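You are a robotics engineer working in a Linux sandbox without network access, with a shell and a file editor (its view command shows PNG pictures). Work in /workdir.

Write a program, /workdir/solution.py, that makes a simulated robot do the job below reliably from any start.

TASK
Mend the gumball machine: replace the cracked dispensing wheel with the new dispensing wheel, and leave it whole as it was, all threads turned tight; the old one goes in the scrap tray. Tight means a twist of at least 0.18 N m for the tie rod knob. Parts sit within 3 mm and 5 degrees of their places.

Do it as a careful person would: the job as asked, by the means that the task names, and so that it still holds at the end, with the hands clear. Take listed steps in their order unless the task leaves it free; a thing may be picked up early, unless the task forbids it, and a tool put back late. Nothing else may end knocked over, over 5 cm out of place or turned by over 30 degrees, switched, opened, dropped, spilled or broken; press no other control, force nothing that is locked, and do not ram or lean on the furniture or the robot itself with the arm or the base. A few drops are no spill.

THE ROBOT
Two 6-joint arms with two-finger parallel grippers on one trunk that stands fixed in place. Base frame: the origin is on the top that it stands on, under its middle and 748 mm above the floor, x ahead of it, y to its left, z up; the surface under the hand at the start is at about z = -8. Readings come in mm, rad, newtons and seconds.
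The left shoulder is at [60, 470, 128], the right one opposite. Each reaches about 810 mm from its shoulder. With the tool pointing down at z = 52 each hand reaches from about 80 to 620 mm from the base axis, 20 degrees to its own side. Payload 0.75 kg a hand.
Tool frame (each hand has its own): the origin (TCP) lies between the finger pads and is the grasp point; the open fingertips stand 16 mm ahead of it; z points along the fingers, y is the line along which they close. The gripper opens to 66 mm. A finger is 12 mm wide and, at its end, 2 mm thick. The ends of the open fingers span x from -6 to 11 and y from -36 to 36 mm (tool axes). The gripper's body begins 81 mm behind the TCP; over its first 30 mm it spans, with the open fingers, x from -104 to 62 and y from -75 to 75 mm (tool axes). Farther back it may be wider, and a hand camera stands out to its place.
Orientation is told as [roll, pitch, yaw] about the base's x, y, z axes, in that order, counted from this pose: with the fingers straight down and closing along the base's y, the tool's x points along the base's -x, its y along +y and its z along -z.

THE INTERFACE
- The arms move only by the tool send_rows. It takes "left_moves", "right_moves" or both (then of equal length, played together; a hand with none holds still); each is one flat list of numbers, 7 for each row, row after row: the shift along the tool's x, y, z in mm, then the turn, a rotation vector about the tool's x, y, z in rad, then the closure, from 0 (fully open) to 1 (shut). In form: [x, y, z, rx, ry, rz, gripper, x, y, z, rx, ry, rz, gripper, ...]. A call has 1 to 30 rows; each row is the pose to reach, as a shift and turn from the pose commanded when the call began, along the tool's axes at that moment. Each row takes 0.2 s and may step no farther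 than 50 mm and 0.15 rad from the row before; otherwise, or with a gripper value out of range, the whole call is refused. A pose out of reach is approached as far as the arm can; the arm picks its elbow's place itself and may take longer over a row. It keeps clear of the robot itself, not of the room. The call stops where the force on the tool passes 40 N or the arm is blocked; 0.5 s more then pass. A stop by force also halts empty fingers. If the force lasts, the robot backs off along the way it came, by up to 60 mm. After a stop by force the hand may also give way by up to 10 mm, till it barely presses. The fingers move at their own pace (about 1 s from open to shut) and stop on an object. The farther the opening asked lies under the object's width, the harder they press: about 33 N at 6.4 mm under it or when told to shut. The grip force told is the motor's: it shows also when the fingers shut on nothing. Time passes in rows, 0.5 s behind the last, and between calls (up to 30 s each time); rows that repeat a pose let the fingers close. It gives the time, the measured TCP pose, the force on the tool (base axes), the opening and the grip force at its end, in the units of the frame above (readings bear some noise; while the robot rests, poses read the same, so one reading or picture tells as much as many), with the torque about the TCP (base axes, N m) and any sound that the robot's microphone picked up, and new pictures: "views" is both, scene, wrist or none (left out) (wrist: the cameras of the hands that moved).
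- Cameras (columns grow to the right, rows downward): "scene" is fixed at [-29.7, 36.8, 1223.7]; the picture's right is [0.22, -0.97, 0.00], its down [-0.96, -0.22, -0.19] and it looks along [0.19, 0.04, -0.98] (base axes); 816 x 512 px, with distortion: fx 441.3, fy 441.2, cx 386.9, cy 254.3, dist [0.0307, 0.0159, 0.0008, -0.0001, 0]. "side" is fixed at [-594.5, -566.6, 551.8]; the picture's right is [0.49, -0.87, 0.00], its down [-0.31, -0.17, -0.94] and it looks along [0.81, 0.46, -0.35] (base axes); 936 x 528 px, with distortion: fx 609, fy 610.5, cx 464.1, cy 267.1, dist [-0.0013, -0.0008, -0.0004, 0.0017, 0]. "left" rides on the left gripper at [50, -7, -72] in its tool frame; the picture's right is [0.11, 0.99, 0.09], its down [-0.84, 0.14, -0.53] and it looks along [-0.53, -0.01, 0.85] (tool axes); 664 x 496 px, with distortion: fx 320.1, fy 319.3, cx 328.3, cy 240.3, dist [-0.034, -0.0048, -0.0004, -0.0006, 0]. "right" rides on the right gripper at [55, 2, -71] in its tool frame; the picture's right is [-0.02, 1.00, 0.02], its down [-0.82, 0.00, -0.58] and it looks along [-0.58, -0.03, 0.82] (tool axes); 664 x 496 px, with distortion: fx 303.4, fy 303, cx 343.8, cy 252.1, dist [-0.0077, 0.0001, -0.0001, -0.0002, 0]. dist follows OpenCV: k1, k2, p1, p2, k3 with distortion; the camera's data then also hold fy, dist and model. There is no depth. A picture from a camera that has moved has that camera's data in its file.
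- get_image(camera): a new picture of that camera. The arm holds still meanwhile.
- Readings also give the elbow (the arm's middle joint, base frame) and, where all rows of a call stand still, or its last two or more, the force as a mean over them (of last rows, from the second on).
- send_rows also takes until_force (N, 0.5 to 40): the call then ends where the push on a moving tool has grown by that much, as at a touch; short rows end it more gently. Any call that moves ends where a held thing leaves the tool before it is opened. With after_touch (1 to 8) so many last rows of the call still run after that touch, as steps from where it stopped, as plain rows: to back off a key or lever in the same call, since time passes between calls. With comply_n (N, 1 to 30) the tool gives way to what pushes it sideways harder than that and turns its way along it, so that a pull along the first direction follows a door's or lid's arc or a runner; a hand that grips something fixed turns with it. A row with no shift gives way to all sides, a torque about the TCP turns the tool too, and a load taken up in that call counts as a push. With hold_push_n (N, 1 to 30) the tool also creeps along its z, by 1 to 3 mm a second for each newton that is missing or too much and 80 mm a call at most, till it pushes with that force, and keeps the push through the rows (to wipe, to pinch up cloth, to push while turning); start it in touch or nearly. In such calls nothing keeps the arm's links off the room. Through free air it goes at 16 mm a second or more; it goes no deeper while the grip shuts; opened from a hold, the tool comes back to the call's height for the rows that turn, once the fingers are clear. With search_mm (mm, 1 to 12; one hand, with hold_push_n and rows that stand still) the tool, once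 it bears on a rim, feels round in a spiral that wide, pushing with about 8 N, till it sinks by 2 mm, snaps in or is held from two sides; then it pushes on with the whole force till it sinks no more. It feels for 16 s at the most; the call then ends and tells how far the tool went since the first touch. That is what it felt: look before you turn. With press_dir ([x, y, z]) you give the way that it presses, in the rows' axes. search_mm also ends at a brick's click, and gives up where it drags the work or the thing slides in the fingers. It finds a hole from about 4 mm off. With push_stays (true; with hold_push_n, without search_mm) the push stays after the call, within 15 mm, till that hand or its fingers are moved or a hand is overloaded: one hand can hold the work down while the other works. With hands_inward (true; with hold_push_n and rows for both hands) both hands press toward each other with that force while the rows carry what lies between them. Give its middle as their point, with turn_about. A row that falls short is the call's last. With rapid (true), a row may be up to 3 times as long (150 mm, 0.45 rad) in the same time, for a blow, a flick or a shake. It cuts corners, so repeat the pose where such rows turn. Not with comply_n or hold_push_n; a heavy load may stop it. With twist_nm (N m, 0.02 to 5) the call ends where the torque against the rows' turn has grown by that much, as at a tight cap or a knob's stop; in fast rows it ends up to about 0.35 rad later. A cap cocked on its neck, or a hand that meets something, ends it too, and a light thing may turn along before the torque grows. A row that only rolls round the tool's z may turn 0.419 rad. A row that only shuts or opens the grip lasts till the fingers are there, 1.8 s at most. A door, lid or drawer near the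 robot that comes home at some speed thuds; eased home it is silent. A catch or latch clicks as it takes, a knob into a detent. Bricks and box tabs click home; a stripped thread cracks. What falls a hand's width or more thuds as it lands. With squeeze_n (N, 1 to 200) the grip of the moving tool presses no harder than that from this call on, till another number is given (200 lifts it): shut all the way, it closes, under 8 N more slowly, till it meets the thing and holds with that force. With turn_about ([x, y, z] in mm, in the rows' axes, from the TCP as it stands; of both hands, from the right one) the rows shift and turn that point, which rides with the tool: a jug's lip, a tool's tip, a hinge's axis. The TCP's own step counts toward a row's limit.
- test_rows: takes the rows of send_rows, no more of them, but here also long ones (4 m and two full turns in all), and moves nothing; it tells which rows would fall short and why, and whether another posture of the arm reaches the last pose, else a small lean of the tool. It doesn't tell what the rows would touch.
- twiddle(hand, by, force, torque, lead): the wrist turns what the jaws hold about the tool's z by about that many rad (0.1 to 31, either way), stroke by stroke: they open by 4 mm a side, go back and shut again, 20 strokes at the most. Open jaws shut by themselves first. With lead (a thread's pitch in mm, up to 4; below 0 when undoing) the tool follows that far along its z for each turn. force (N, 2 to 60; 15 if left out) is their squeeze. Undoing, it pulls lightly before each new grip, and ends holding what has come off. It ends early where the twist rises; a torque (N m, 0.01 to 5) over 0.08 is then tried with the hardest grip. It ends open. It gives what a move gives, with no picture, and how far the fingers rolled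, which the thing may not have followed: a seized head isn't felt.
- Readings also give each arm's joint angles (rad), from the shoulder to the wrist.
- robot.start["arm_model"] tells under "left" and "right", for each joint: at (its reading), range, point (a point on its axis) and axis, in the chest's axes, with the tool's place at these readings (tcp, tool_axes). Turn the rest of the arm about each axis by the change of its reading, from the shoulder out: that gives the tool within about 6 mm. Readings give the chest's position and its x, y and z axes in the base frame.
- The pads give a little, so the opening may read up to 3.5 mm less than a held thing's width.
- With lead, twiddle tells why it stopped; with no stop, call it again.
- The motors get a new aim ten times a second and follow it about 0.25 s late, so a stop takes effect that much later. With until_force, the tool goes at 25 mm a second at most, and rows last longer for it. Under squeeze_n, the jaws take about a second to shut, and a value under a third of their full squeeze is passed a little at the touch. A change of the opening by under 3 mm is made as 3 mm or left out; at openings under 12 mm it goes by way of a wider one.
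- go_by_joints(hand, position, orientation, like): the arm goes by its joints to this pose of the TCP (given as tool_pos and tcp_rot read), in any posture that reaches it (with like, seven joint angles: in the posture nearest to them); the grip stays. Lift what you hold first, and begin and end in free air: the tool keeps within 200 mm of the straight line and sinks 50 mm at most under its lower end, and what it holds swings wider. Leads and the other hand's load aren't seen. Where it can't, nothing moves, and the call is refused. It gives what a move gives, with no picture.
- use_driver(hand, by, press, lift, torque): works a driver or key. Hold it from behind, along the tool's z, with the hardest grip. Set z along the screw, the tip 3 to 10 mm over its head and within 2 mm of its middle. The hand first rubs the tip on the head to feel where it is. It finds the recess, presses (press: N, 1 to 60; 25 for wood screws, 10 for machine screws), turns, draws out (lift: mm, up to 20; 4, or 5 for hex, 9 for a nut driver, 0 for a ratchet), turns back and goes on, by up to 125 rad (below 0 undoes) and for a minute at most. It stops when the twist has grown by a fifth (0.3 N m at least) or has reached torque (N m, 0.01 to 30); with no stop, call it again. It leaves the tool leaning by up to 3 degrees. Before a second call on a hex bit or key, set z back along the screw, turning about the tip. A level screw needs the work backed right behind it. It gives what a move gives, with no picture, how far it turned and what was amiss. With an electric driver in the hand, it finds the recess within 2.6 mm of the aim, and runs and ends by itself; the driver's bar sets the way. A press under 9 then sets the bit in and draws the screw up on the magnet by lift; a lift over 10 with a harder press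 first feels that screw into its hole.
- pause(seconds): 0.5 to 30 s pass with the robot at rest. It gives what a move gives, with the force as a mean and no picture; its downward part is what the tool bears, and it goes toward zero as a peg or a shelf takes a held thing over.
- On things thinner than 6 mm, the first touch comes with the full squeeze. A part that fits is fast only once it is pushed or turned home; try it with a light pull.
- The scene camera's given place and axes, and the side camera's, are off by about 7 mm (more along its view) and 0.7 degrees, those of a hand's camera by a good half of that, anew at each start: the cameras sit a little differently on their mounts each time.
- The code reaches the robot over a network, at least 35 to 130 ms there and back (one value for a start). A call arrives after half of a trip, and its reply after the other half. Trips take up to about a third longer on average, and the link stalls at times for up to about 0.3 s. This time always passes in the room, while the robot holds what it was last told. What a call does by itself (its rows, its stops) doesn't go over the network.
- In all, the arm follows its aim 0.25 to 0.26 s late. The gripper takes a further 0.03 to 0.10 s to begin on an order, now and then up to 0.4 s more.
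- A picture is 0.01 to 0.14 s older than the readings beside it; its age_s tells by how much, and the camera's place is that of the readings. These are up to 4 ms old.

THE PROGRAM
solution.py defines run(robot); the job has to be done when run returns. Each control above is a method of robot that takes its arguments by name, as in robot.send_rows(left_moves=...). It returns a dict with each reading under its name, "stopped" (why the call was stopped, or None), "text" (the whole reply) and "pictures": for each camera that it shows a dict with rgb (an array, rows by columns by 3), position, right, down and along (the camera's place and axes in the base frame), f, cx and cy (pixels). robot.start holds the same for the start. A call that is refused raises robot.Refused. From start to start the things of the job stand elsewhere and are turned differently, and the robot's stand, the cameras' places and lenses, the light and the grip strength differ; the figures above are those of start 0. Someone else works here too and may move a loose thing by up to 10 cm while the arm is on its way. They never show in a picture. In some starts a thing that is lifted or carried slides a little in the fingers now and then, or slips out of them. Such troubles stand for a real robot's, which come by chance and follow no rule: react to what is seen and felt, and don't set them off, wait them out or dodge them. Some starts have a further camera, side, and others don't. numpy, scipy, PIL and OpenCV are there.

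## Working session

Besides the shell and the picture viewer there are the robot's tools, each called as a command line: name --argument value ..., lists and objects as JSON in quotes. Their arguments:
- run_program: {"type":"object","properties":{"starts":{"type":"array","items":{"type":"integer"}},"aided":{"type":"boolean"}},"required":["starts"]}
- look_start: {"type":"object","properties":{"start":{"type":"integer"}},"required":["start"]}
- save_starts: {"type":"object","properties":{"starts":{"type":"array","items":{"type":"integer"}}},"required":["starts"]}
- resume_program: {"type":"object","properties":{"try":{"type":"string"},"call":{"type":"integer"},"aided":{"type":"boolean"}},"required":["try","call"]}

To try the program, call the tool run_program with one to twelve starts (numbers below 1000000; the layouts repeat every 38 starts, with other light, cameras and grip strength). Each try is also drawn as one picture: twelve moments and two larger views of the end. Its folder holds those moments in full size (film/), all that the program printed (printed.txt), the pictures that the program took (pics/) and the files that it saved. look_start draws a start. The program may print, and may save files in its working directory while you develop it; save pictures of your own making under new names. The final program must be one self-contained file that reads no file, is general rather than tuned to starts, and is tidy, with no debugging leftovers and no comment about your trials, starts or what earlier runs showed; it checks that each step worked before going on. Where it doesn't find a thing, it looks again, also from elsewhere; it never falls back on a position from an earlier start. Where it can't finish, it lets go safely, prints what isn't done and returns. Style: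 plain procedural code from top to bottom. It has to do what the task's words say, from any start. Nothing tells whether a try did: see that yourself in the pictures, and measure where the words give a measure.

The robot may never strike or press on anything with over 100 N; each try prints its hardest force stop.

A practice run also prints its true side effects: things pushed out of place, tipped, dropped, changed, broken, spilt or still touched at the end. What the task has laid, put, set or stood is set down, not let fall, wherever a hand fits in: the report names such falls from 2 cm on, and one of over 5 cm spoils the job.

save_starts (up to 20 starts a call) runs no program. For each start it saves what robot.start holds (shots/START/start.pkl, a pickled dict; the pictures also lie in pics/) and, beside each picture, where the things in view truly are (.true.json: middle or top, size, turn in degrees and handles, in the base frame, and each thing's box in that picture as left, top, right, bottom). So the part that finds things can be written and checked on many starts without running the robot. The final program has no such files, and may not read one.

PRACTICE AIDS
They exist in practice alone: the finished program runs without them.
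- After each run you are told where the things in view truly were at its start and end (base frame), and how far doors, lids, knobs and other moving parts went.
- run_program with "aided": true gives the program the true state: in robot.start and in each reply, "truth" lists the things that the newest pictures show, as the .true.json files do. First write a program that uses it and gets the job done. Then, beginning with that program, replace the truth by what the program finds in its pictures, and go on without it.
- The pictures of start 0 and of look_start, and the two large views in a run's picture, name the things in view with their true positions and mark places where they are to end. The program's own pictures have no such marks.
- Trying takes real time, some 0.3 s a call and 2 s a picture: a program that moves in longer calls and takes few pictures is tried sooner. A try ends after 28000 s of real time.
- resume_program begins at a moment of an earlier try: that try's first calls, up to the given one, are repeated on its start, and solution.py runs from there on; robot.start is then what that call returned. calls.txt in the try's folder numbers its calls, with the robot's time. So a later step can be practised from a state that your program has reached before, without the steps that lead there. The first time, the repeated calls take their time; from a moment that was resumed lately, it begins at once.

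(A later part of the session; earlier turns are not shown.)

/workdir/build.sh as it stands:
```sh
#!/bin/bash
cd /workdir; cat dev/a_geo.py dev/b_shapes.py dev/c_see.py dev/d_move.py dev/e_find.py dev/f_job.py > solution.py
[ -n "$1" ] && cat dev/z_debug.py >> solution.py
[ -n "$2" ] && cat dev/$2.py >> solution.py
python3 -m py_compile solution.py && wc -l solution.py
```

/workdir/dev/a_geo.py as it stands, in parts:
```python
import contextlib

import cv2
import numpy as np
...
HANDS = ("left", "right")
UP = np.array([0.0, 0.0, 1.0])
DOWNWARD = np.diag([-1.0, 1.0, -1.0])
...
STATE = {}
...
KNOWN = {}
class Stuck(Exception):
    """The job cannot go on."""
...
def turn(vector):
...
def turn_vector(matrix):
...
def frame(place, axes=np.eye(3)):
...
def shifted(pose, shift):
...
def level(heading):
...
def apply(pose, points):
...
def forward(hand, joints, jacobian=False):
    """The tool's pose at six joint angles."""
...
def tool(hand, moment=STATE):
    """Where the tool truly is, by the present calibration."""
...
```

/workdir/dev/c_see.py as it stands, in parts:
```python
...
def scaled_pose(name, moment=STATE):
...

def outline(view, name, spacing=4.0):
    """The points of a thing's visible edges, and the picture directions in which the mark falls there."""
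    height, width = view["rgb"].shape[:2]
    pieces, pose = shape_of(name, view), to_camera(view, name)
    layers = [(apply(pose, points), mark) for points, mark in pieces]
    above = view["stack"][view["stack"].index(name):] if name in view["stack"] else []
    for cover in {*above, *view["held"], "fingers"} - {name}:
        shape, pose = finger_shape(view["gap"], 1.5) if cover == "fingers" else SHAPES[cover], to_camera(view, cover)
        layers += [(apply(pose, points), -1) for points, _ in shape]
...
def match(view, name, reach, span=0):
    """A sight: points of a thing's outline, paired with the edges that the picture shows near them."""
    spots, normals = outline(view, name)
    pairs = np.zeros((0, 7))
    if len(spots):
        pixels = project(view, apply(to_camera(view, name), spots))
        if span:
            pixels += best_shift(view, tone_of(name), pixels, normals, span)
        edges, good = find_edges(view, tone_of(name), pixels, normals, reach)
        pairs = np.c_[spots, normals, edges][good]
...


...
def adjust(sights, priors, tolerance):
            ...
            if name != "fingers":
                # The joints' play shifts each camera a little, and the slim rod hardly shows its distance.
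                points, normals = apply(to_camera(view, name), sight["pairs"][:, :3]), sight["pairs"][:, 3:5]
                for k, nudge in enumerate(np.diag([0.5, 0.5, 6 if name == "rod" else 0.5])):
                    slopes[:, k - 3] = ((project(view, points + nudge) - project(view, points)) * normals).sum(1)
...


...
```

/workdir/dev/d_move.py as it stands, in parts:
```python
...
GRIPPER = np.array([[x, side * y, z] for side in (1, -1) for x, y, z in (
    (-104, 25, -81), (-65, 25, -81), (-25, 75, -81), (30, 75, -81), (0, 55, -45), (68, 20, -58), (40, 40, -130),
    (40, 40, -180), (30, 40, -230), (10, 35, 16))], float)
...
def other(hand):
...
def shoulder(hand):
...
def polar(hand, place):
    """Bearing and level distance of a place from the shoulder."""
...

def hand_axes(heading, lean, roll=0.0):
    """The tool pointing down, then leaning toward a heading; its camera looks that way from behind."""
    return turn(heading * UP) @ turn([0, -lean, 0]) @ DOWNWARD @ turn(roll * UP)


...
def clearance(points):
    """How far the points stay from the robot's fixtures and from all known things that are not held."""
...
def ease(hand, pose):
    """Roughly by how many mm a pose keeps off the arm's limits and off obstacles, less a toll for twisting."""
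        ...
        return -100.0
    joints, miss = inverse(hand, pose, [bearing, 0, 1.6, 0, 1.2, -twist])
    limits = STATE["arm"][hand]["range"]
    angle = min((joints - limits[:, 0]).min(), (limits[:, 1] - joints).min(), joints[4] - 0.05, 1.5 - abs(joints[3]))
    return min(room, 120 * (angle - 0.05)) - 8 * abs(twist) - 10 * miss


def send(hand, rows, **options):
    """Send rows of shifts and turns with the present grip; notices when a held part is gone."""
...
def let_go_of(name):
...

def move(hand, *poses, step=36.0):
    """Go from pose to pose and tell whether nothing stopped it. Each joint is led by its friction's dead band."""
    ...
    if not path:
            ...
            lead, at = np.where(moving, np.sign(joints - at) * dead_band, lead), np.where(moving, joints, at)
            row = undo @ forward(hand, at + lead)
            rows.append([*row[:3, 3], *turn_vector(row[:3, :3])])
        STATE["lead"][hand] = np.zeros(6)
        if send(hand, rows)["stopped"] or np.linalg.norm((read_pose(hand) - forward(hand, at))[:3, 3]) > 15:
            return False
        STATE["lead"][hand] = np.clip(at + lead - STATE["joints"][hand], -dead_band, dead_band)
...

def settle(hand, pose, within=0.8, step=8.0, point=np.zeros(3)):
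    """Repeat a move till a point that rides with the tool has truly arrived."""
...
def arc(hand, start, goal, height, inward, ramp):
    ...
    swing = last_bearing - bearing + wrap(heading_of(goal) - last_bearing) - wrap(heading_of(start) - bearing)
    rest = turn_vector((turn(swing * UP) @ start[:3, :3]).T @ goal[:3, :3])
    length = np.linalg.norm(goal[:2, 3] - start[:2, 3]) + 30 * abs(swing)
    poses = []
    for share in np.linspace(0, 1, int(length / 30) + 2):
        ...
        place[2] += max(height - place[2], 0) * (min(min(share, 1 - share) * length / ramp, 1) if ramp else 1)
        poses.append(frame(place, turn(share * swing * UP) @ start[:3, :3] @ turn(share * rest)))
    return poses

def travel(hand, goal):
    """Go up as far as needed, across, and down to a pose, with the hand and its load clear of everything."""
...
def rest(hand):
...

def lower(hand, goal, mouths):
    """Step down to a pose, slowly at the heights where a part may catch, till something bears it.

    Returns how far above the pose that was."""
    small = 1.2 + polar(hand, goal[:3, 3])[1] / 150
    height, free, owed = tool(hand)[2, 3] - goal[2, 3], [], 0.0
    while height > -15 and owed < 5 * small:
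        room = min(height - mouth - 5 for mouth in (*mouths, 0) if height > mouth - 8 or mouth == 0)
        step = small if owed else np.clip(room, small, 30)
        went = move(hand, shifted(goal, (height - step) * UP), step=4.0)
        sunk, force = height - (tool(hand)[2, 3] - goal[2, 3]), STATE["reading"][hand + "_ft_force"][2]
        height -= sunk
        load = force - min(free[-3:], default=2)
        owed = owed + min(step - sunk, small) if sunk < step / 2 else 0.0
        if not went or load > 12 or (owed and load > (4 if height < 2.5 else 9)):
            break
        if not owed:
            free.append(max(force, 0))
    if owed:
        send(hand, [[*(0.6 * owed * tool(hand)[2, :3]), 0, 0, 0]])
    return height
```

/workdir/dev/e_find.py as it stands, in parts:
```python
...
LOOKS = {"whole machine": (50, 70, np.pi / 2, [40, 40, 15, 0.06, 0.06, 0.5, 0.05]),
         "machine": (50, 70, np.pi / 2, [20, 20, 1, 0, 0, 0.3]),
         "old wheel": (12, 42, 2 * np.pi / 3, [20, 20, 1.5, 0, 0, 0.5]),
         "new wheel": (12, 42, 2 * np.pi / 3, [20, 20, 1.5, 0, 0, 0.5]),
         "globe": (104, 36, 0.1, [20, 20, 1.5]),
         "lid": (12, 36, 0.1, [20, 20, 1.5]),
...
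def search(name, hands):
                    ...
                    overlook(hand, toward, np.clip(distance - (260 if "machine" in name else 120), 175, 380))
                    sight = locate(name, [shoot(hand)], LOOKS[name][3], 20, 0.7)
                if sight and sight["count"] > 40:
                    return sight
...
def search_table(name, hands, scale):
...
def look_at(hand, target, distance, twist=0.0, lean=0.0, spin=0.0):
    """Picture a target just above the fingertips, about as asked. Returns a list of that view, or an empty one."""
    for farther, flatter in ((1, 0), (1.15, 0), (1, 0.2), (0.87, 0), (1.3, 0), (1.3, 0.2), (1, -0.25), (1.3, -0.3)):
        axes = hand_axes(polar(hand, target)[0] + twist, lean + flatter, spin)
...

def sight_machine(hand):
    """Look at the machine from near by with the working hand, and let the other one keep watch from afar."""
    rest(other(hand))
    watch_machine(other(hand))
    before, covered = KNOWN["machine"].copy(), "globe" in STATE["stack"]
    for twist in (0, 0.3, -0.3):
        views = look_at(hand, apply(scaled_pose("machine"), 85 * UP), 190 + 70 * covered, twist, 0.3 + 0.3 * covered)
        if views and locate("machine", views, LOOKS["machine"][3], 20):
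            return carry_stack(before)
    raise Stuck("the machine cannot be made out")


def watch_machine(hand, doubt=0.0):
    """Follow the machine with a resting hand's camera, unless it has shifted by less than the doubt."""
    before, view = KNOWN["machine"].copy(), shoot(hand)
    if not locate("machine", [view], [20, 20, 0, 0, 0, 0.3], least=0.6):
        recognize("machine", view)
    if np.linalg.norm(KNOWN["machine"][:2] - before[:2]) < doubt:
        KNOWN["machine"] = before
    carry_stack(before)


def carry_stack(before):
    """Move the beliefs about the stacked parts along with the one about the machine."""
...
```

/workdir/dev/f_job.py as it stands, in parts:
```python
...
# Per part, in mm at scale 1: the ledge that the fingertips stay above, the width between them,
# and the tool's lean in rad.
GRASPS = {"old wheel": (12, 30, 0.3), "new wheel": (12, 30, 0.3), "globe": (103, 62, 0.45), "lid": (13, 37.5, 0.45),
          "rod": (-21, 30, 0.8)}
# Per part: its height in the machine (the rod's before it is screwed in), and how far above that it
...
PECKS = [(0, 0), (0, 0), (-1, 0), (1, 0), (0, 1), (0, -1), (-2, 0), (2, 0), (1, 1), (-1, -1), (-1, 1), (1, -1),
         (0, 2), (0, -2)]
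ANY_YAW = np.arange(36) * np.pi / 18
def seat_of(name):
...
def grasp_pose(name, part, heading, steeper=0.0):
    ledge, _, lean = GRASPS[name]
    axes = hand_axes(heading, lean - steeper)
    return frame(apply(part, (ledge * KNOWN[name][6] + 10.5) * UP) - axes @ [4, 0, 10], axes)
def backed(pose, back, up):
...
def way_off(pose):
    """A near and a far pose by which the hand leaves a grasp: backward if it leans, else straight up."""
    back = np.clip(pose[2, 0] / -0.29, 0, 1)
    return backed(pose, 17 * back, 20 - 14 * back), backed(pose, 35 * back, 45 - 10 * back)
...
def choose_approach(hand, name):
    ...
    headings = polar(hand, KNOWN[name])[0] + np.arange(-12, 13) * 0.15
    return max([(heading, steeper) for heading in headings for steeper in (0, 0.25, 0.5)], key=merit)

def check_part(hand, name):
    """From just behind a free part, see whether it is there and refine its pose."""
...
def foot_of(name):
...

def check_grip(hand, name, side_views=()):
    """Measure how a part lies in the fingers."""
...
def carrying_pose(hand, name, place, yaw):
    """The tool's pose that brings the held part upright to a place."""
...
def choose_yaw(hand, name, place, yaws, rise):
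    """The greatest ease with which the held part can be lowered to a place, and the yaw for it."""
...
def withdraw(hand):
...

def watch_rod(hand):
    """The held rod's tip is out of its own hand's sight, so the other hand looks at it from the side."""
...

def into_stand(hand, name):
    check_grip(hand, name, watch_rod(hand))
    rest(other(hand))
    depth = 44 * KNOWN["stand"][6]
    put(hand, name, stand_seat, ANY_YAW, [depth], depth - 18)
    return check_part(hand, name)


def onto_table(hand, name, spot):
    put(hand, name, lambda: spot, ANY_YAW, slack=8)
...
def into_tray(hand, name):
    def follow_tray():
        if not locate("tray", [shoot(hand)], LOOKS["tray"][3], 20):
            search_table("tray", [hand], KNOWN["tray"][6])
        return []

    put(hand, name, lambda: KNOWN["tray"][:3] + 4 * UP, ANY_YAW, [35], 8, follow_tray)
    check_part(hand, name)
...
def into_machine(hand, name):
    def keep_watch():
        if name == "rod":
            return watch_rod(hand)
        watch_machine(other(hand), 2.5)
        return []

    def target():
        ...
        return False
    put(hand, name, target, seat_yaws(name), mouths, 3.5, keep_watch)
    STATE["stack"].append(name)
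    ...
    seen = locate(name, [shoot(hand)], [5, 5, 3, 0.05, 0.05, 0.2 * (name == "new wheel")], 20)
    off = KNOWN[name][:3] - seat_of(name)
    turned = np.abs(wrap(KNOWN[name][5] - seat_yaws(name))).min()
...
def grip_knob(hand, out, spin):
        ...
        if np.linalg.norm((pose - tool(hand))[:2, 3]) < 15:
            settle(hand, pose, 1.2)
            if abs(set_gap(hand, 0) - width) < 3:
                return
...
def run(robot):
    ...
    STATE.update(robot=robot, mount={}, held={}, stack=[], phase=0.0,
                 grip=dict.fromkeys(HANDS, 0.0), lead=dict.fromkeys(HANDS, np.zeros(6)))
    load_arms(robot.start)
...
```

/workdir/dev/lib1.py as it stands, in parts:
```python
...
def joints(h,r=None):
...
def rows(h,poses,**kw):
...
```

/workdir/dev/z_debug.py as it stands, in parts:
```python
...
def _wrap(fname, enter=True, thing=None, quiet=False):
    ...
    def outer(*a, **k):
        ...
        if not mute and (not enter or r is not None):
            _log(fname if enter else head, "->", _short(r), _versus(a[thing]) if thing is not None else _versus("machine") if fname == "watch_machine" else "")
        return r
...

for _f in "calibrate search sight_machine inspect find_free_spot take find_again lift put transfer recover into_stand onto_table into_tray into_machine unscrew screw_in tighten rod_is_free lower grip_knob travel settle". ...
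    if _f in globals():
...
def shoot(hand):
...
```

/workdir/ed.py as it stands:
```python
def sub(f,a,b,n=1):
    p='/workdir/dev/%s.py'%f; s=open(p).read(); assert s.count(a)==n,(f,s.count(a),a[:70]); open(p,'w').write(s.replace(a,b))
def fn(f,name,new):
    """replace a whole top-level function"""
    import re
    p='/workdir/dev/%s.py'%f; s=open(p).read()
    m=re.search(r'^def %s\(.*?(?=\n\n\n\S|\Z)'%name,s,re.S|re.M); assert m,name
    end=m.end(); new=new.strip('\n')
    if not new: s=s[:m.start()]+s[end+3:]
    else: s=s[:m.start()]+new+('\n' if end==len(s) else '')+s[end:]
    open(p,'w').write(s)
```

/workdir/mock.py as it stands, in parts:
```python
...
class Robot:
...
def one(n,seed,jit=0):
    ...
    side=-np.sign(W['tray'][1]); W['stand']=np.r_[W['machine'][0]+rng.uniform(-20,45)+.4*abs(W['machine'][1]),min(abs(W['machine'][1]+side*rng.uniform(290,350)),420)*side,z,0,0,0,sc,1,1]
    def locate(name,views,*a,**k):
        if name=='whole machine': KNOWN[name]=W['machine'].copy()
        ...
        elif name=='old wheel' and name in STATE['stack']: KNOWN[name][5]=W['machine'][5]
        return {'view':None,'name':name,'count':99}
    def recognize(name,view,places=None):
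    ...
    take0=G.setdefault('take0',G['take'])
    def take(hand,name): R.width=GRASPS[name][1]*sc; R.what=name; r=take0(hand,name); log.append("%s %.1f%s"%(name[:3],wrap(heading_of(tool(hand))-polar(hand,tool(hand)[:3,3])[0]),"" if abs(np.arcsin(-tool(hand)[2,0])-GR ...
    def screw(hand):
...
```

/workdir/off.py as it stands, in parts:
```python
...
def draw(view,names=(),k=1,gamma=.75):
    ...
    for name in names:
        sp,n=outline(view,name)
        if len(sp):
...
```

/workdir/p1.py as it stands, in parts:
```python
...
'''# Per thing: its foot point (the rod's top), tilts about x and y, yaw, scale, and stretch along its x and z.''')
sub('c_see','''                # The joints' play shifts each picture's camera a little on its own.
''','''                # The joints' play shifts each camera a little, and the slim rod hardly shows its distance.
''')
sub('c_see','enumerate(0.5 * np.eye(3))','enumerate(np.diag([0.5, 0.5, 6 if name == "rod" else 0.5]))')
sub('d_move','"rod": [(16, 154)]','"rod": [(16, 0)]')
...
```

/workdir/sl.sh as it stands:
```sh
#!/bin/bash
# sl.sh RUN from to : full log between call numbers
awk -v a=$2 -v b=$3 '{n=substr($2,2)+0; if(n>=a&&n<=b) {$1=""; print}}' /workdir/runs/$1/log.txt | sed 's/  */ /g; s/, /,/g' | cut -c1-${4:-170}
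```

```bash
cd /workdir && cat > p4.py <<'E'
from ed import *
fn('d_move','heading_of','''
def rolled_over(pose):
    """Whether a leaning hand is rolled half round, with its camera on top."""
    return pose[2, 0] > 0.5


def spin_of(hand, pose):
    return -np.sign(shoulder(hand)[1]) * np.pi * rolled_over(pose)


def heading_of(pose):
    x, y = pose[:2, 2] if rolled_over(pose) else -pose[:2, 0]
    return np.arctan2(y, x)
''')
sub('d_move','[bearing, 0, 1.6, 0, 1.2, -twist]','[bearing, 0, 1.6, 0, 1.2, spin_of(hand, pose) - twist]')
sub('d_move','1.5 - abs(joints[3])','1.8 - abs(joints[3])')
sub('d_move','def hand_axes(heading, lean, roll=0.0):','def hand_axes(heading, lean, spin=0.0):')
sub('d_move','@ DOWNWARD @ turn(roll * UP)','@ DOWNWARD @ turn(spin * UP)')
sub('d_move','''    rest = turn_vector((turn(swing * UP) @ start[:3, :3]).T @ goal[:3, :3])
    length = np.linalg.norm(goal[:2, 3] - start[:2, 3]) + 30 * abs(swing)
''','''    spin = spin_of(hand, goal) - spin_of(hand, start)
    nod = turn_vector((turn(swing * UP) @ start[:3, :3]).T @ goal[:3, :3] @ turn(-spin * UP))
    length = np.linalg.norm(goal[:2, 3] - start[:2, 3]) + 30 * (abs(swing) + abs(spin))
''')
sub('d_move','''        poses.append(frame(place, turn(share * swing * UP) @ start[:3, :3] @ turn(share * rest)))
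''','''        axes = turn(share * swing * UP) @ start[:3, :3] @ turn(share * nod) @ turn(share * spin * UP)
        poses.append(frame(place, axes))
''')
sub('d_move','''            row = undo @ forward(hand, at + lead)
            rows.append([*row[:3, 3], *turn_vector(row[:3, :3])])
''','''            rows.append(as_row(undo @ forward(hand, at + lead)))
''')
sub('d_move','''def move(hand''','''def as_row(change):
    return [*change[:3, 3], *turn_vector(change[:3, :3])]


def move(hand''')
sub('d_move','''def settle(hand''','''def relax(hand, rise=0.0):
    """Take back the joints' lead and a downward push, so that the arm strains no way."""
    at, lead = STATE["joints"][hand], STATE["lead"][hand]
    STATE["lead"][hand] = np.zeros(6)
    send(hand, [as_row(np.linalg.inv(forward(hand, at + lead)) @ shifted(forward(hand, at), rise * UP))])


def settle(hand''')
fn('d_move','lower','''
def lower(hand, goal, mouths):
    """Step down to a pose, slowly at the heights where a part may catch, till something bears it.

    Returns how far above the pose that was. Inside an opening the hand lets itself be guided sideways."""
    small = 1.2 + polar(hand, goal[:3, 3])[1] / 150
    height, free, owed = tool(hand)[2, 3] - goal[2, 3], [], 0.0
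    while height > -15 and owed < 6 * small:
        room = min(height - mouth - 5 for mouth in (*mouths, 0) if height > mouth - 8 or mouth == 0)
        step = small if owed > small else np.clip(room, small, 30)
        went = move(hand, shifted(goal, (height - step) * UP), step=4.0)
        off, force = (tool(hand) - goal)[:3, 3], STATE["reading"][hand + "_ft_force"][2]
        short, height = step - (height - off[2]), off[2]
        stalled, load = short > step / 2, force - min(free[-3:], default=2)
        owed = owed * stalled + max(short, 0)
        if not went or load > 12 or (stalled and load > (4 if height < 2.5 else 9)):
            break
        if not stalled:
            free.append(max(force, 0))
        if height < max(mouths, default=0) - 5:
            goal = shifted(goal, off * [0.4, 0.4, 0])
    relax(hand, min(owed, 30) * went)
    return height
''')
sub('f_job','''# and the tool's lean in rad.''','''# and the tool's lean in rad. The rod is taken with the hand rolled over, so that the camera sees its tip.''')
sub('f_job','"rod": (-21, 30, 0.8)','"rod": (-21, 30, 1.1)')
sub('f_job','axes = hand_axes(heading, lean - steeper)','axes = hand_axes(heading, lean - steeper, np.pi * (name == "rod"))')
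sub('f_job','back = np.clip(pose[2, 0] / -0.29, 0, 1)','back = np.clip(pose[:3, 2] @ level(heading_of(pose)) / 0.29, 0, 1)')
sub('f_job','''    return max([(heading, steeper) for heading in headings for steeper in (0, 0.25, 0.5)], key=merit)''',
'''    return max(itertools.product(headings, [0] if name == "rod" else [0, 0.25, 0.5]), key=merit)''')
sub('a_geo','import contextlib\n','import contextlib\nimport itertools\n')
fn('f_job','check_grip','''
def check_grip(hand, name):
    """Measure how a part lies in the fingers. Returns the view."""
    view = shoot(hand)
    locate(name, [view], [6, 6, 4, 0.06, 0.06, 0.1 * name.endswith("wheel")], 20, 0.35, (12, 8, 5, 3, 3))
    return view
''')
fn('f_job','watch_rod','')
fn('f_job','put','''
def put(hand, name, target, yaws, mouths=(), slack=2.5, follow=None):
    """Carry the held part over target(), feel it down till it bears, and let go once it is home.

    follow(view) brings the target up to date. The rod hovers beside its hole, so that both show clearly."""
    top = max(mouths, default=0)
    yaw = choose_yaw(hand, name, target(), yaws, top)[1]
    for peck in PECKS:
        for _ in range(3):
            hover = carrying_pose(hand, name, target() + (top + 15) * UP, yaw)
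            travel(hand, backed(hover, 13 * (name == "rod"), 0))
            view = check_grip(hand, name)
            if follow:
                follow(view)
            pose = carrying_pose(hand, name, target(), yaw)
            if np.linalg.norm((pose - hover)[:2, 3]) < 12:
                break
            yaw = choose_yaw(hand, name, target(), yaws, top)[1]
        pose = shifted(pose, 1.8 * turn(heading_of(pose) * UP)[:, :2] @ peck)
        foot = apply(np.linalg.inv(tool(hand)), foot_of(name))
        settle(hand, shifted(pose, (top + 7) * UP), 0.8 if mouths else 3.0, 5.0, foot)
        if lower(hand, pose, mouths) < slack:
            let_go_of(name)
            return withdraw(hand)
        move(hand, shifted(pose, (top + 12) * UP), step=7)
    raise Stuck("the %s does not go into its place" % name)
''')
fn('f_job','into_stand','''
def into_stand(hand, name):
    def follow(view):
        locate("stand", [view], [6, 6, 1, 0, 0, 0.02], 14, 0.4)

    depth = 44 * KNOWN["stand"][6]
    put(hand, name, stand_seat, ANY_YAW, [depth], depth - 18, follow)
    return check_part(hand, name)
''')
sub('f_job','''    def follow_tray():
        if not locate("tray", [shoot(hand)], LOOKS["tray"][3], 20):
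            search_table("tray", [hand], KNOWN["tray"][6])
        return []
''','''    def follow(view):
        if not locate("tray", [view], LOOKS["tray"][3], 20):
            search_table("tray", [hand], KNOWN["tray"][6])
''')
sub('f_job','8, follow_tray)','8, follow)')
sub('f_job','''    def keep_watch():
        if name == "rod":
            return watch_rod(hand)
        watch_machine(other(hand), 2.5)
        return []
''','''    def follow(view):
        watch_machine(other(hand), 4)
        if name == "rod":
            locate("lid", [view], [5, 5, 1], 14, 0.3)
''')
sub('f_job','3.5, keep_watch)','3.5, follow)')
sub('f_job','off = KNOWN[name][:3] - seat_of(name)','off = KNOWN[name][:3] - target()')
sub('f_job','''            settle(hand, pose, 1.2)
''','''            settle(hand, pose, 1.5)
            relax(hand)
''')
sub('d_move','''    STATE["lead"][hand] = np.zeros(6)
    send(hand, [as_row(np.linalg.inv(forward(hand, at + lead)) @ shifted(forward(hand, at), rise * UP))])
''','''    if rise or lead.any():
        STATE["lead"][hand] = np.zeros(6)
        send(hand, [as_row(np.linalg.inv(forward(hand, at + lead)) @ shifted(forward(hand, at), rise * UP))])
''')
sub('e_find','if sight and sight["count"] > 40:','if sight and sight["agreement"] > 0.7:')
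sub('e_find','LOOKS[name][3], 20, 0.7)','LOOKS[name][3], 20)')
fn('e_find','sight_machine','''
def sight_machine(hand):
    """Look at the machine from near by with the working hand, and learn how the resting one errs from afar."""
    rest(other(hand))
    watched = watch_machine(other(hand))
    before, covered = KNOWN["machine"].copy(), "globe" in STATE["stack"]
    for twist in (0, 0.3, -0.3):
        views = look_at(hand, apply(scaled_pose("machine"), 85 * UP), 190 + 70 * covered, twist, 0.3 + 0.3 * covered)
        if views and locate("machine", views, LOOKS["machine"][3], 20):
            error = (KNOWN["machine"] - before)[:2]
            if watched and np.linalg.norm(error) < 8:
                STATE["squint"][other(hand)] += error
            return carry_stack(before)
    raise Stuck("the machine cannot be made out")
''')
fn('e_find','watch_machine','''
def watch_machine(hand, doubt=0.0):
    """Follow the machine with a resting hand's camera, unless it has shifted by less than the doubt."""
    before, view = KNOWN["machine"].copy(), shoot(hand)
    sight = locate("machine", [view], [20, 20, 0, 0, 0, 0.3], least=0.6) or recognize("machine", view)
    KNOWN["machine"][:2] += STATE["squint"][hand]
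    if not sight or np.linalg.norm(KNOWN["machine"][:2] - before[:2]) < doubt:
        KNOWN["machine"] = before
    carry_stack(before)
    return sight
''')
sub('f_job','''                 grip=dict.fromkeys(HANDS, 0.0), lead=dict.fromkeys(HANDS, np.zeros(6)))''',
'''                 grip=dict.fromkeys(HANDS, 0.0), lead={hand: np.zeros(6) for hand in HANDS},
                 squint={hand: np.zeros(2) for hand in HANDS})''')
sub('c_see','''                # The joints' play shifts each camera a little, and the slim rod hardly shows its distance.
''','''                # The joints' play shifts each picture's camera a little on its own.
''')
sub('c_see','enumerate(np.diag([0.5, 0.5, 6 if name == "rod" else 0.5]))','enumerate(0.5 * np.eye(3))')
sub('c_see','spots, normals = outline(view, name)\n','spots, normals = outline(view, name, 2.0 if name == "rod" else 4.0)\n')
sub('c_see','def outline(view, name, spacing=4.0):','def outline(view, name, spacing):')
E
python3 p4.py; sed -i 's/sp,n=outline(view,name)/sp,n=outline(view,name,4)/' off.py; sed -i "s/'count':99}/'count':99,'agreement':1}/; s/abs(np.arcsin(-tool(hand)\[2,0\])-GRASPS\[name\]\[2\])<.1/name=='rod' or abs(np.arcsin(-tool(hand)[2,0])-GRASPS[name][2])<.1/" mock.py; sed -i "s/    def locate(name,views,\*a,\*\*k):/    sh=np.array([60,470*side]); d=W['stand'][:2]-sh; W['stand'][:2]=sh+d*max(1,158\/np.linalg.norm(d))\n    def locate(name,views,*a,**k):/" mock.py;  (python3 mock.py 1 0 $(seq 0 18) > m1.txt & python3 mock.py 1 0 $(seq 19 37) > m2.txt; wait; cat m1.txt m2.txt | sed 's/| @.*| rod/.. rod/' | cut -c1-220 | paste -sd' ')
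```

```text
0 t307 rod -0.3 .. rod -1.1 1 t295 rod -0.3 .. rod -1.4 2 t309 rod -0.3 .. rod -1.1 3 t294 rod 0.3 .. rod 1.6 4 t293 rod -0.3 .. rod -1.4 5 t307 rod -0.3 .. rod -1.2 6 t294 rod -0.3 .. rod -1.6 7 t300 rod -0.3 .. rod -1.6 8 t304 rod -0.3 .. rod -1.4 9 t293 rod -0.3 .. rod -1.4 10 t308 rod -0.3 .. rod -1.4 11 t299 rod -0.3 .. rod -1.1 12 t298 rod -0.3 .. rod -1.4 13 t292 rod -0.3 .. rod -1.6 14 t289 rod -0.3 .. rod -1.6 15 t301 rod -0.3 .. rod -1.1 16 t301 rod -0.3 .. rod -1.4 17 t302 rod -0.3 .. rod -0.5 18 t298 rod -0.3 .. rod -1.2 19 t291 rod -0.3 .. rod -1.4 20 t291 rod -0.3 .. rod -1.4 21 t301 rod -0.3 .. rod -1.4 22 t302 rod -0.3 .. rod -1.2 23 t289 rod -0.3 .. rod -1.1 24 t72 FAIL inspect  Stuck('the stand cannot be made out') stand [148. 339.] 25 t298 rod -0.3 .. rod -1.6 26 t307 rod -0.3 .. rod -1.2 27 t294 rod -0.3 .. rod -1.6 28 t295 rod -0.3 .. rod -1.4 29 t295 rod -0.3 .. rod -1.4 30 t304 rod -0.3 .. rod -1.2 31 t292 rod -0.3 .. rod -1.4 32 t292 rod -0.3 .. rod -1.6 33 t298 rod -0.3 .. rod -1.6 34 t305 rod -0.3 .. rod -1.1 35 t291 rod -0.3 .. rod -1.4 36 t306 rod -0.3 .. rod -1.1 37 t302 rod -0.3 .. rod -1.1
```

```bash
cd /workdir && cat > t7.py <<'E'
import mock
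from off import *
mock.one(24,124)
hand='left'; target=KNOWN['stand'][:3]+35*UP
for tw in (-.6,0,.6):
  for farther, flatter in ((1, 0), (1.15, 0), (1, 0.2), (0.87, 0), (1.3, 0), (1.3, 0.2), (1, -0.25), (1.3, -0.3),(1.5,0)):
    axes = hand_axes(polar(hand, target)[0] + tw, flatter, 0)
    pose = frame(target - axes @ apply(STATE["mount"][hand], farther * 190 * np.array([0, -0.2, 0.98])), axes)
    sys.stdout.write('%s %s %s r%d z%d ease %.0f cl %.0f\n'%(tw,farther,flatter,polar(hand,pose[:3,3])[1],pose[2,3],ease(hand,pose),clearance(apply(pose, GRIPPER))))
E
python3 t7.py | head -18
```

```text
-0.6 1 0 r126 z134 ease 3 cl -3
-0.6 1.15 0 r116 z159 ease 23 cl -14
-0.6 1 0.2 r113 z124 ease -9 cl -16
-0.6 0.87 0 r135 z112 ease -5 cl 1
-0.6 1.3 0 r107 z185 ease 23 cl -1
-0.6 1.3 0.2 r93 z169 ease 19 cl -18
-0.6 1 -0.25 r146 z141 ease 25 cl 16
-0.6 1.3 -0.3 r141 z197 ease 25 cl 16
-0.6 1.5 0 r97 z219 ease 22 cl 33
0 1 0 r118 z134 ease 22 cl 14
0 1.15 0 r105 z159 ease 30 cl 1
0 1 0.2 r99 z124 ease -2 cl -2
0 0.87 0 r129 z112 ease 0 cl 1
0 1.3 0 r92 z185 ease 30 cl -1
0 1.3 0.2 r63 z169 ease -3 cl -18
0 1 -0.25 r144 z141 ease 30 cl 35
0 1.3 -0.3 r140 z197 ease 30 cl 30
0 1.5 0 r75 z219 ease 22 cl 33
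```

```bash
cd /workdir && python3 - <<'E'
from ed import *
sub('e_find','(1, -0.25), (1.3, -0.3)):','(1, -0.25), (1.5, 0)):')
E
python3 mock.py 1 0 24 | cut -c1-200; ./build.sh debug
```

```text
24 t292 rod -0.3 | @20,180 | lid -0.0 | @360,120 | glo -0.0 | old -0.0 | new -0.3 | glo -0.0 | lid 0.3 | rod -1.6
1453 solution.py
```

run_program --starts '[3,6,23,31]' --aided true

```text
start 3: the program ran to its end; ended at 648 s after 466 calls; force stops 0; side effects: none; picture: runs/021_start3/film.png
truly, at the start (base frame, mm): new dispensing wheel middle [268.0, 180.0, 10.0], turned -69.0 degrees; machine globe middle [149.0, 10.0, 147.0], turned 88.0 degrees; machine lid middle [149.0, 10.0, 206.0], turned 88.0 degrees; tie rod knob middle [149.0, 10.0, 169.0], turned 88.0 degrees; cracked dispensing wheel middle [149.0, 10.0, 93.0], turned 88.0 degrees; gum scrap top [105.0, 270.0, -1.0], turned 105.0 degrees; scrap tray middle [105.0, 270.0, 13.0], turned 105.0 degrees; machine body middle [154.0, 10.0, 54.0], turned 88.0 degrees
truly, at the end (base frame, mm): new dispensing wheel middle [155.0, 19.0, 93.0], turned -144.0 degrees; machine globe middle [155.0, 18.0, 147.0], turned 96.0 degrees; machine lid middle [155.0, 19.0, 206.0], turned 90.0 degrees; tie rod knob middle [155.0, 19.0, 169.0], turned -172.0 degrees; cracked dispensing wheel middle [104.0, 272.0, 14.0], turned 101.0 degrees; gum scrap top [105.0, 270.0, -1.0], turned 105.0 degrees; scrap tray middle [105.0, 270.0, 13.0], turned 105.0 degrees; machine leaflet middle [-190.0, 119.0, 135.0], turned 89.0 degrees; machine body middle [159.0, 19.0, 54.0], turned 96.0 degrees
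The machine is mended.

start 6: the program ran to its end; ended at 651 s after 496 calls; force stops 0; side effects: none; picture: runs/021_start6/film.png
truly, at the start (base frame, mm): new dispensing wheel middle [64.0, -194.0, 11.0], turned -24.0 degrees; machine globe middle [200.0, 81.0, 143.0], turned -105.0 degrees; machine lid middle [200.0, 81.0, 200.0], turned -105.0 degrees; tie rod knob middle [200.0, 81.0, 164.0], turned -105.0 degrees; cracked dispensing wheel middle [200.0, 81.0, 91.0], turned -105.0 degrees; gum scrap top [228.0, -187.0, 0.0], turned -107.0 degrees; machine body middle [196.0, 82.0, 53.0], turned -105.0 degrees; machine leaflet middle [488.0, -89.0, 120.0], turned -99.0 degrees; scrap tray middle [228.0, -187.0, 13.0], turned -107.0 degrees
truly, at the end (base frame, mm): new dispensing wheel middle [206.0, 87.0, 91.0], turned 9.0 degrees; machine globe middle [206.0, 86.0, 143.0], turned -111.0 degrees; machine lid middle [206.0, 87.0, 200.0], turned -111.0 degrees; tie rod knob middle [206.0, 87.0, 164.0], turned -64.0 degrees; cracked dispensing wheel middle [227.0, -186.0, 14.0], turned -119.0 degrees; gum scrap top [228.0, -187.0, 0.0], turned -107.0 degrees; scrap tray middle [228.0, -187.0, 13.0], turned -107.0 degrees; machine body middle [202.0, 89.0, 53.0], turned -112.0 degrees
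The machine is mended.

start 23: the program ran to its end; ended at 778 s after 603 calls; force stops 0; side effects: none; picture: runs/021_start23/film.png
truly, at the start (base frame, mm): new dispensing wheel middle [40.0, -127.0, 11.0], turned -88.0 degrees; machine globe middle [207.0, 70.0, 141.0], turned -102.0 degrees; machine lid middle [207.0, 70.0, 198.0], turned -102.0 degrees; tie rod knob middle [207.0, 70.0, 163.0], turned -102.0 degrees; cracked dispensing wheel middle [206.0, 70.0, 90.0], turned -102.0 degrees; gum scrap top [219.0, -195.0, 1.0], turned -100.0 degrees; machine leaflet middle [427.0, -163.0, 126.0], turned -84.0 degrees; machine body middle [202.0, 71.0, 52.0], turned -102.0 degrees; scrap tray middle [219.0, -195.0, 16.0], turned -100.0 degrees
truly, at the end (base frame, mm): new dispensing wheel middle [209.0, 84.0, 90.0], turned -105.0 degrees; machine globe middle [209.0, 83.0, 141.0], turned -103.0 degrees; machine lid middle [209.0, 83.0, 198.0], turned -98.0 degrees; tie rod knob middle [209.0, 84.0, 163.0], turned 45.0 degrees; cracked dispensing wheel middle [218.0, -193.0, 15.0], turned -108.0 degrees; gum scrap top [219.0, -195.0, 1.0], turned -100.0 degrees; scrap tray middle [219.0, -195.0, 16.0], turned -100.0 degrees; machine body middle [204.0, 85.0, 52.0], turned -103.0 degrees; machine leaflet middle [427.0, -163.0, 126.0], turned -84.0 degrees
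The machine is mended.

start 31: the program ran to its end; ended at 329 s after 246 calls; force stops 0; side effects: none; picture: runs/021_start31/film.png
truly, at the start (base frame, mm): new dispensing wheel middle [5.0, -159.0, 7.0], turned 57.0 degrees; machine globe middle [194.0, 56.0, 137.0], turned -88.0 degrees; machine lid middle [194.0, 56.0, 193.0], turned -88.0 degrees; tie rod knob middle [194.0, 56.0, 158.0], turned -88.0 degrees; cracked dispensing wheel middle [193.0, 56.0, 86.0], turned -88.0 degrees; gum scrap top [174.0, -127.0, -3.0], turned 175.0 degrees; machine body middle [189.0, 56.0, 48.0], turned -88.0 degrees; scrap tray middle [174.0, -127.0, 10.0], turned 175.0 degrees; machine leaflet middle [560.0, -123.0, 125.0], turned -89.0 degrees
truly, at the end (base frame, mm): new dispensing wheel middle [5.0, -159.0, 7.0], turned 57.0 degrees; machine globe middle [81.0, 94.0, 41.0], turned -177.0 degrees; machine lid middle [298.0, 223.0, 5.0], turned -40.0 degrees; tie rod knob middle [218.0, 387.0, 68.0], turned 121.0 degrees; cracked dispensing wheel middle [196.0, 60.0, 86.0], turned -84.0 degrees; gum scrap top [174.0, -127.0, -3.0], turned 175.0 degrees; scrap tray middle [174.0, -127.0, 10.0], turned 175.0 degrees; machine body middle [192.0, 59.0, 48.0], turned -84.0 degrees
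The globe slipped out of the fingers.
Stopped: the globe is nowhere to be seen. Not done: opening the machine, scrapping the cracked wheel, fitting the new wheel, closing the machine, tightening the knob.
```

```bash
cd /workdir && python3 st.py 21; n=$(grep -n "transfer(left globe" runs/021_start31/log.txt | head -1 | awk '{print $3}' | tr -d '#'); ./sl.sh 021_start31 $n $((n+22)) 260 | sed 's/| 0.8.. 1.00 1.00//'
```

```text
3 t647.7 F15 ?w?w?t<tra#38 0.64><tra#40 x>?n?s free rod:S(-1) lid:T(-0) glo:T(0) old:Y(0) new:M(0) glo:M(1) lid:M(-0) rod:M(-1) tight0.34
6 t651.1 F16 ?w?w?t?n?s free rod:S(36)(37)(36)(36)(37)(36)(-2) lid:T(-2) glo:T(-0) old:Y(-0) new:M(0) glo:M(1) lid:<lid#363 x>AGAIN?lM(0) rod:M(-1) tight0.37
23 t777.7 F14 ?w?w?t?n?s free rod:S(38)(38)(1) lid:T(-0) glo:T(0) old:Y(1) new:M(1) new:M(1) new:M(1) new:M(1) glo:M(1) lid:M(0) rod:M(5)(6)(1) tight0.35
31 t329.3 F13 ?w?w?t?n?s free rod:S(37)(37)(0) lid:T(-2) glo:T<glo#223 x>SLIP glo:<glo#228 x>AGAIN?g<glo#233 x><glo#235 x><glo#237 x><glo#239 x><glo#241 x><glo#243 x><glo#245 x>
 #211 find_free_spot -> [ 40. 200. -4.45]
 #211 transfer(left globe [ 40. 200. -4.45])
 #211 take(left globe)
 #211 travel(left P[188.3 91.6 230.1] h-1.24 l0.45)
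 #212 . l n9 P[188.1 91.7 225.6] h-1.26 l0.44 F[0.6,-0.4,1.9] T[0.11,0.03,-0.02] gap 66.1 gf 0
 #213 recognize(globe v213 ) -> sight(0.87 n126) [198.2 57.9 88.1 | 0.0 0.0 5.5 ] ERR [ 3.2 -1.1 2.3] yaw -84.0 tilt 0
 #213 settle(left P[192.5 74.7 202.5] h-1.24 l0.45 2.00)
 #214 . l n4 P[193.8 76. 198.3] h-1.25 l0.44 F[1.0,-0.6,2.0] T[0.08,0.06,-0.03] gap 66.1 gf 0
 #215 . l n1 P[193.3 74.7 198.2] h-1.24 l0.44 F[-0.1,1.4,-3.7] T[0.06,-0.04,-0.07] gap 66.1 gf 0
 #216 . l n1 P[191.9 73.2 203.7] h-1.25 l0.45 F[1.1,-1.2,-1.5] T[0.06,0.09,0.05] gap 66.1 gf 0
 #216 settle(left P[198. 58.6 196.5] h-1.24 l0.45 1.10 5.00)
 #217 . l n4 P[196.6 57.3 198. ] h-1.25 l0.45 F[-1.3,4.1,-1.8] T[0.07,0.06,0.0] gap 66.1 gf 0
 #218 . l n1 P[196.6 57.1 196.5] h-1.25 l0.45 F[-1.7,-0.3,0.6] T[-0.06,-0.04,0.04] gap 66.1 gf 0
 #219 . l n1 P[197.4 58.1 195.2] h-1.25 l0.45 F[0.7,-4.7,1.3] T[0.07,0.0,0.0] gap 66.1 gf 0
 #220 . l n1 P[197.8 58.3 195.3] h-1.25 l0.45 F[1.1,-4.5,1.0] T[-0.05,-0.04,0.05] gap 52.9 gf 33
 #220 lift(left globe)
 #221 . l n4 P[198. 59. 215.7] h-1.24 l0.44 F[-1.2,0.4,-4.6] T[-0.07,-0.06,0.02] gap 52.9 gf 32
 #221 onto_table(left globe [ 40. 200. -4.45])
 #221 put(left globe )
 #221 travel(left P[ 39.7 200.5 117.7] h-1.69 l0.45)
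 #222 . l n14 P[ 42.1 198.4 121.7] h-1.70 l0.46 F[-0.8,-0.8,2.2] T[0.07,-0.01,0.03] gap 48.7 gf 0
 #223 locate(globe v223 20 0.35 ) -> None [43.5 196.1 14.5 | -1.0 -0.6 -20.1 ] ERR [-33. 123. 12.7] yaw 160.0 tilt 129
 #223 settle(left P[ 39.7 200.5 109.7] h-1.69 l0.45 3.00 5.00 [45.97 0.29 96.8 ])
 #224 . l n3 P[ 41.9 198.7 119.1] h-1.70 l0.46 F[-1.3,-0.2,0.5] T[0.03,-0.05,0.05] gap 0.0 gf 24 !! ['stopped in row 1 (left hand): the held thing left the tool; the commanded pose is now the measured one']
 #224 recover(left globe)
 #225 . l n1 P[ 42.4 198.7 119.1] h-1.69 l0.46 F[0.1,-1.3,0.2] T[0.08,-0.02,-0.03] gap 65.5 gf 0
 #226 . l n8 P[ 46.3 234.8 151.8] h-1.70 l0.46 F[-1.6,0.2,-2.7] T[-0.09,-0.02,0.05] gap 65.5 gf 0
 #226 take(left globe)
 #226 travel(left P[ 45.3 232.9 138.9] h-1.63 l0.45)
 #227 . l n3 P[ 46. 232.2 141.4] h-1.63 l0.45 F[1.7,-0.2,1.7] T[0.06,-0.02,-0.03] gap 65.5 gf 0
 #228 recognize(globe v228 ) -> None [43.1 197.3 -4.5 | 0.0 0.0 -20.1 ] ERR [-37.9 103.3 5.7] yaw -177.0 tilt 118
 #228 find_again(left globe)
 #228 sight_machine(left)
 #229 watch_machine(right) -> sight(0.85 n71) [199.8 57.9 -5.1 | 0.0 0.0 4.1 ]
 #229 travel(left P[184. 102.6 164.7] h-1.24 l0.30)
 #230 . l n9 P[182. 100.7 162.1] h-1.25 l0.29 F[-1.3,4.4,-2.3] T[-0.04,-0.03,-0.03] gap 65.5 gf 0
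 #231 locate(machine v231 20) -> sight(0.93 n226) [199.5 57.8 -4.6 | 0.0 0.0 5.7 ]
 #231 search(globe )
 #231 travel(left P[106.8 301.4 330. ] h-1.30 l0.12)
 #232 . l n10 P[107.6 301.1 328.2] h-1.30 l0.12 F[0.9,1.5,-3.6] T[-0.04,-0.01,-0.11] gap 65.5 gf 0
 #233 recognize(globe v233) -> None [0.0 0.0 -4.5 | 0.0 0.0 -20.1 ] ERR [-81. -94. 5.7] yaw -177.0 tilt 118
 #233 travel(left P[ 28.8 297.8 330. ] h-1.75 l0.12)
```

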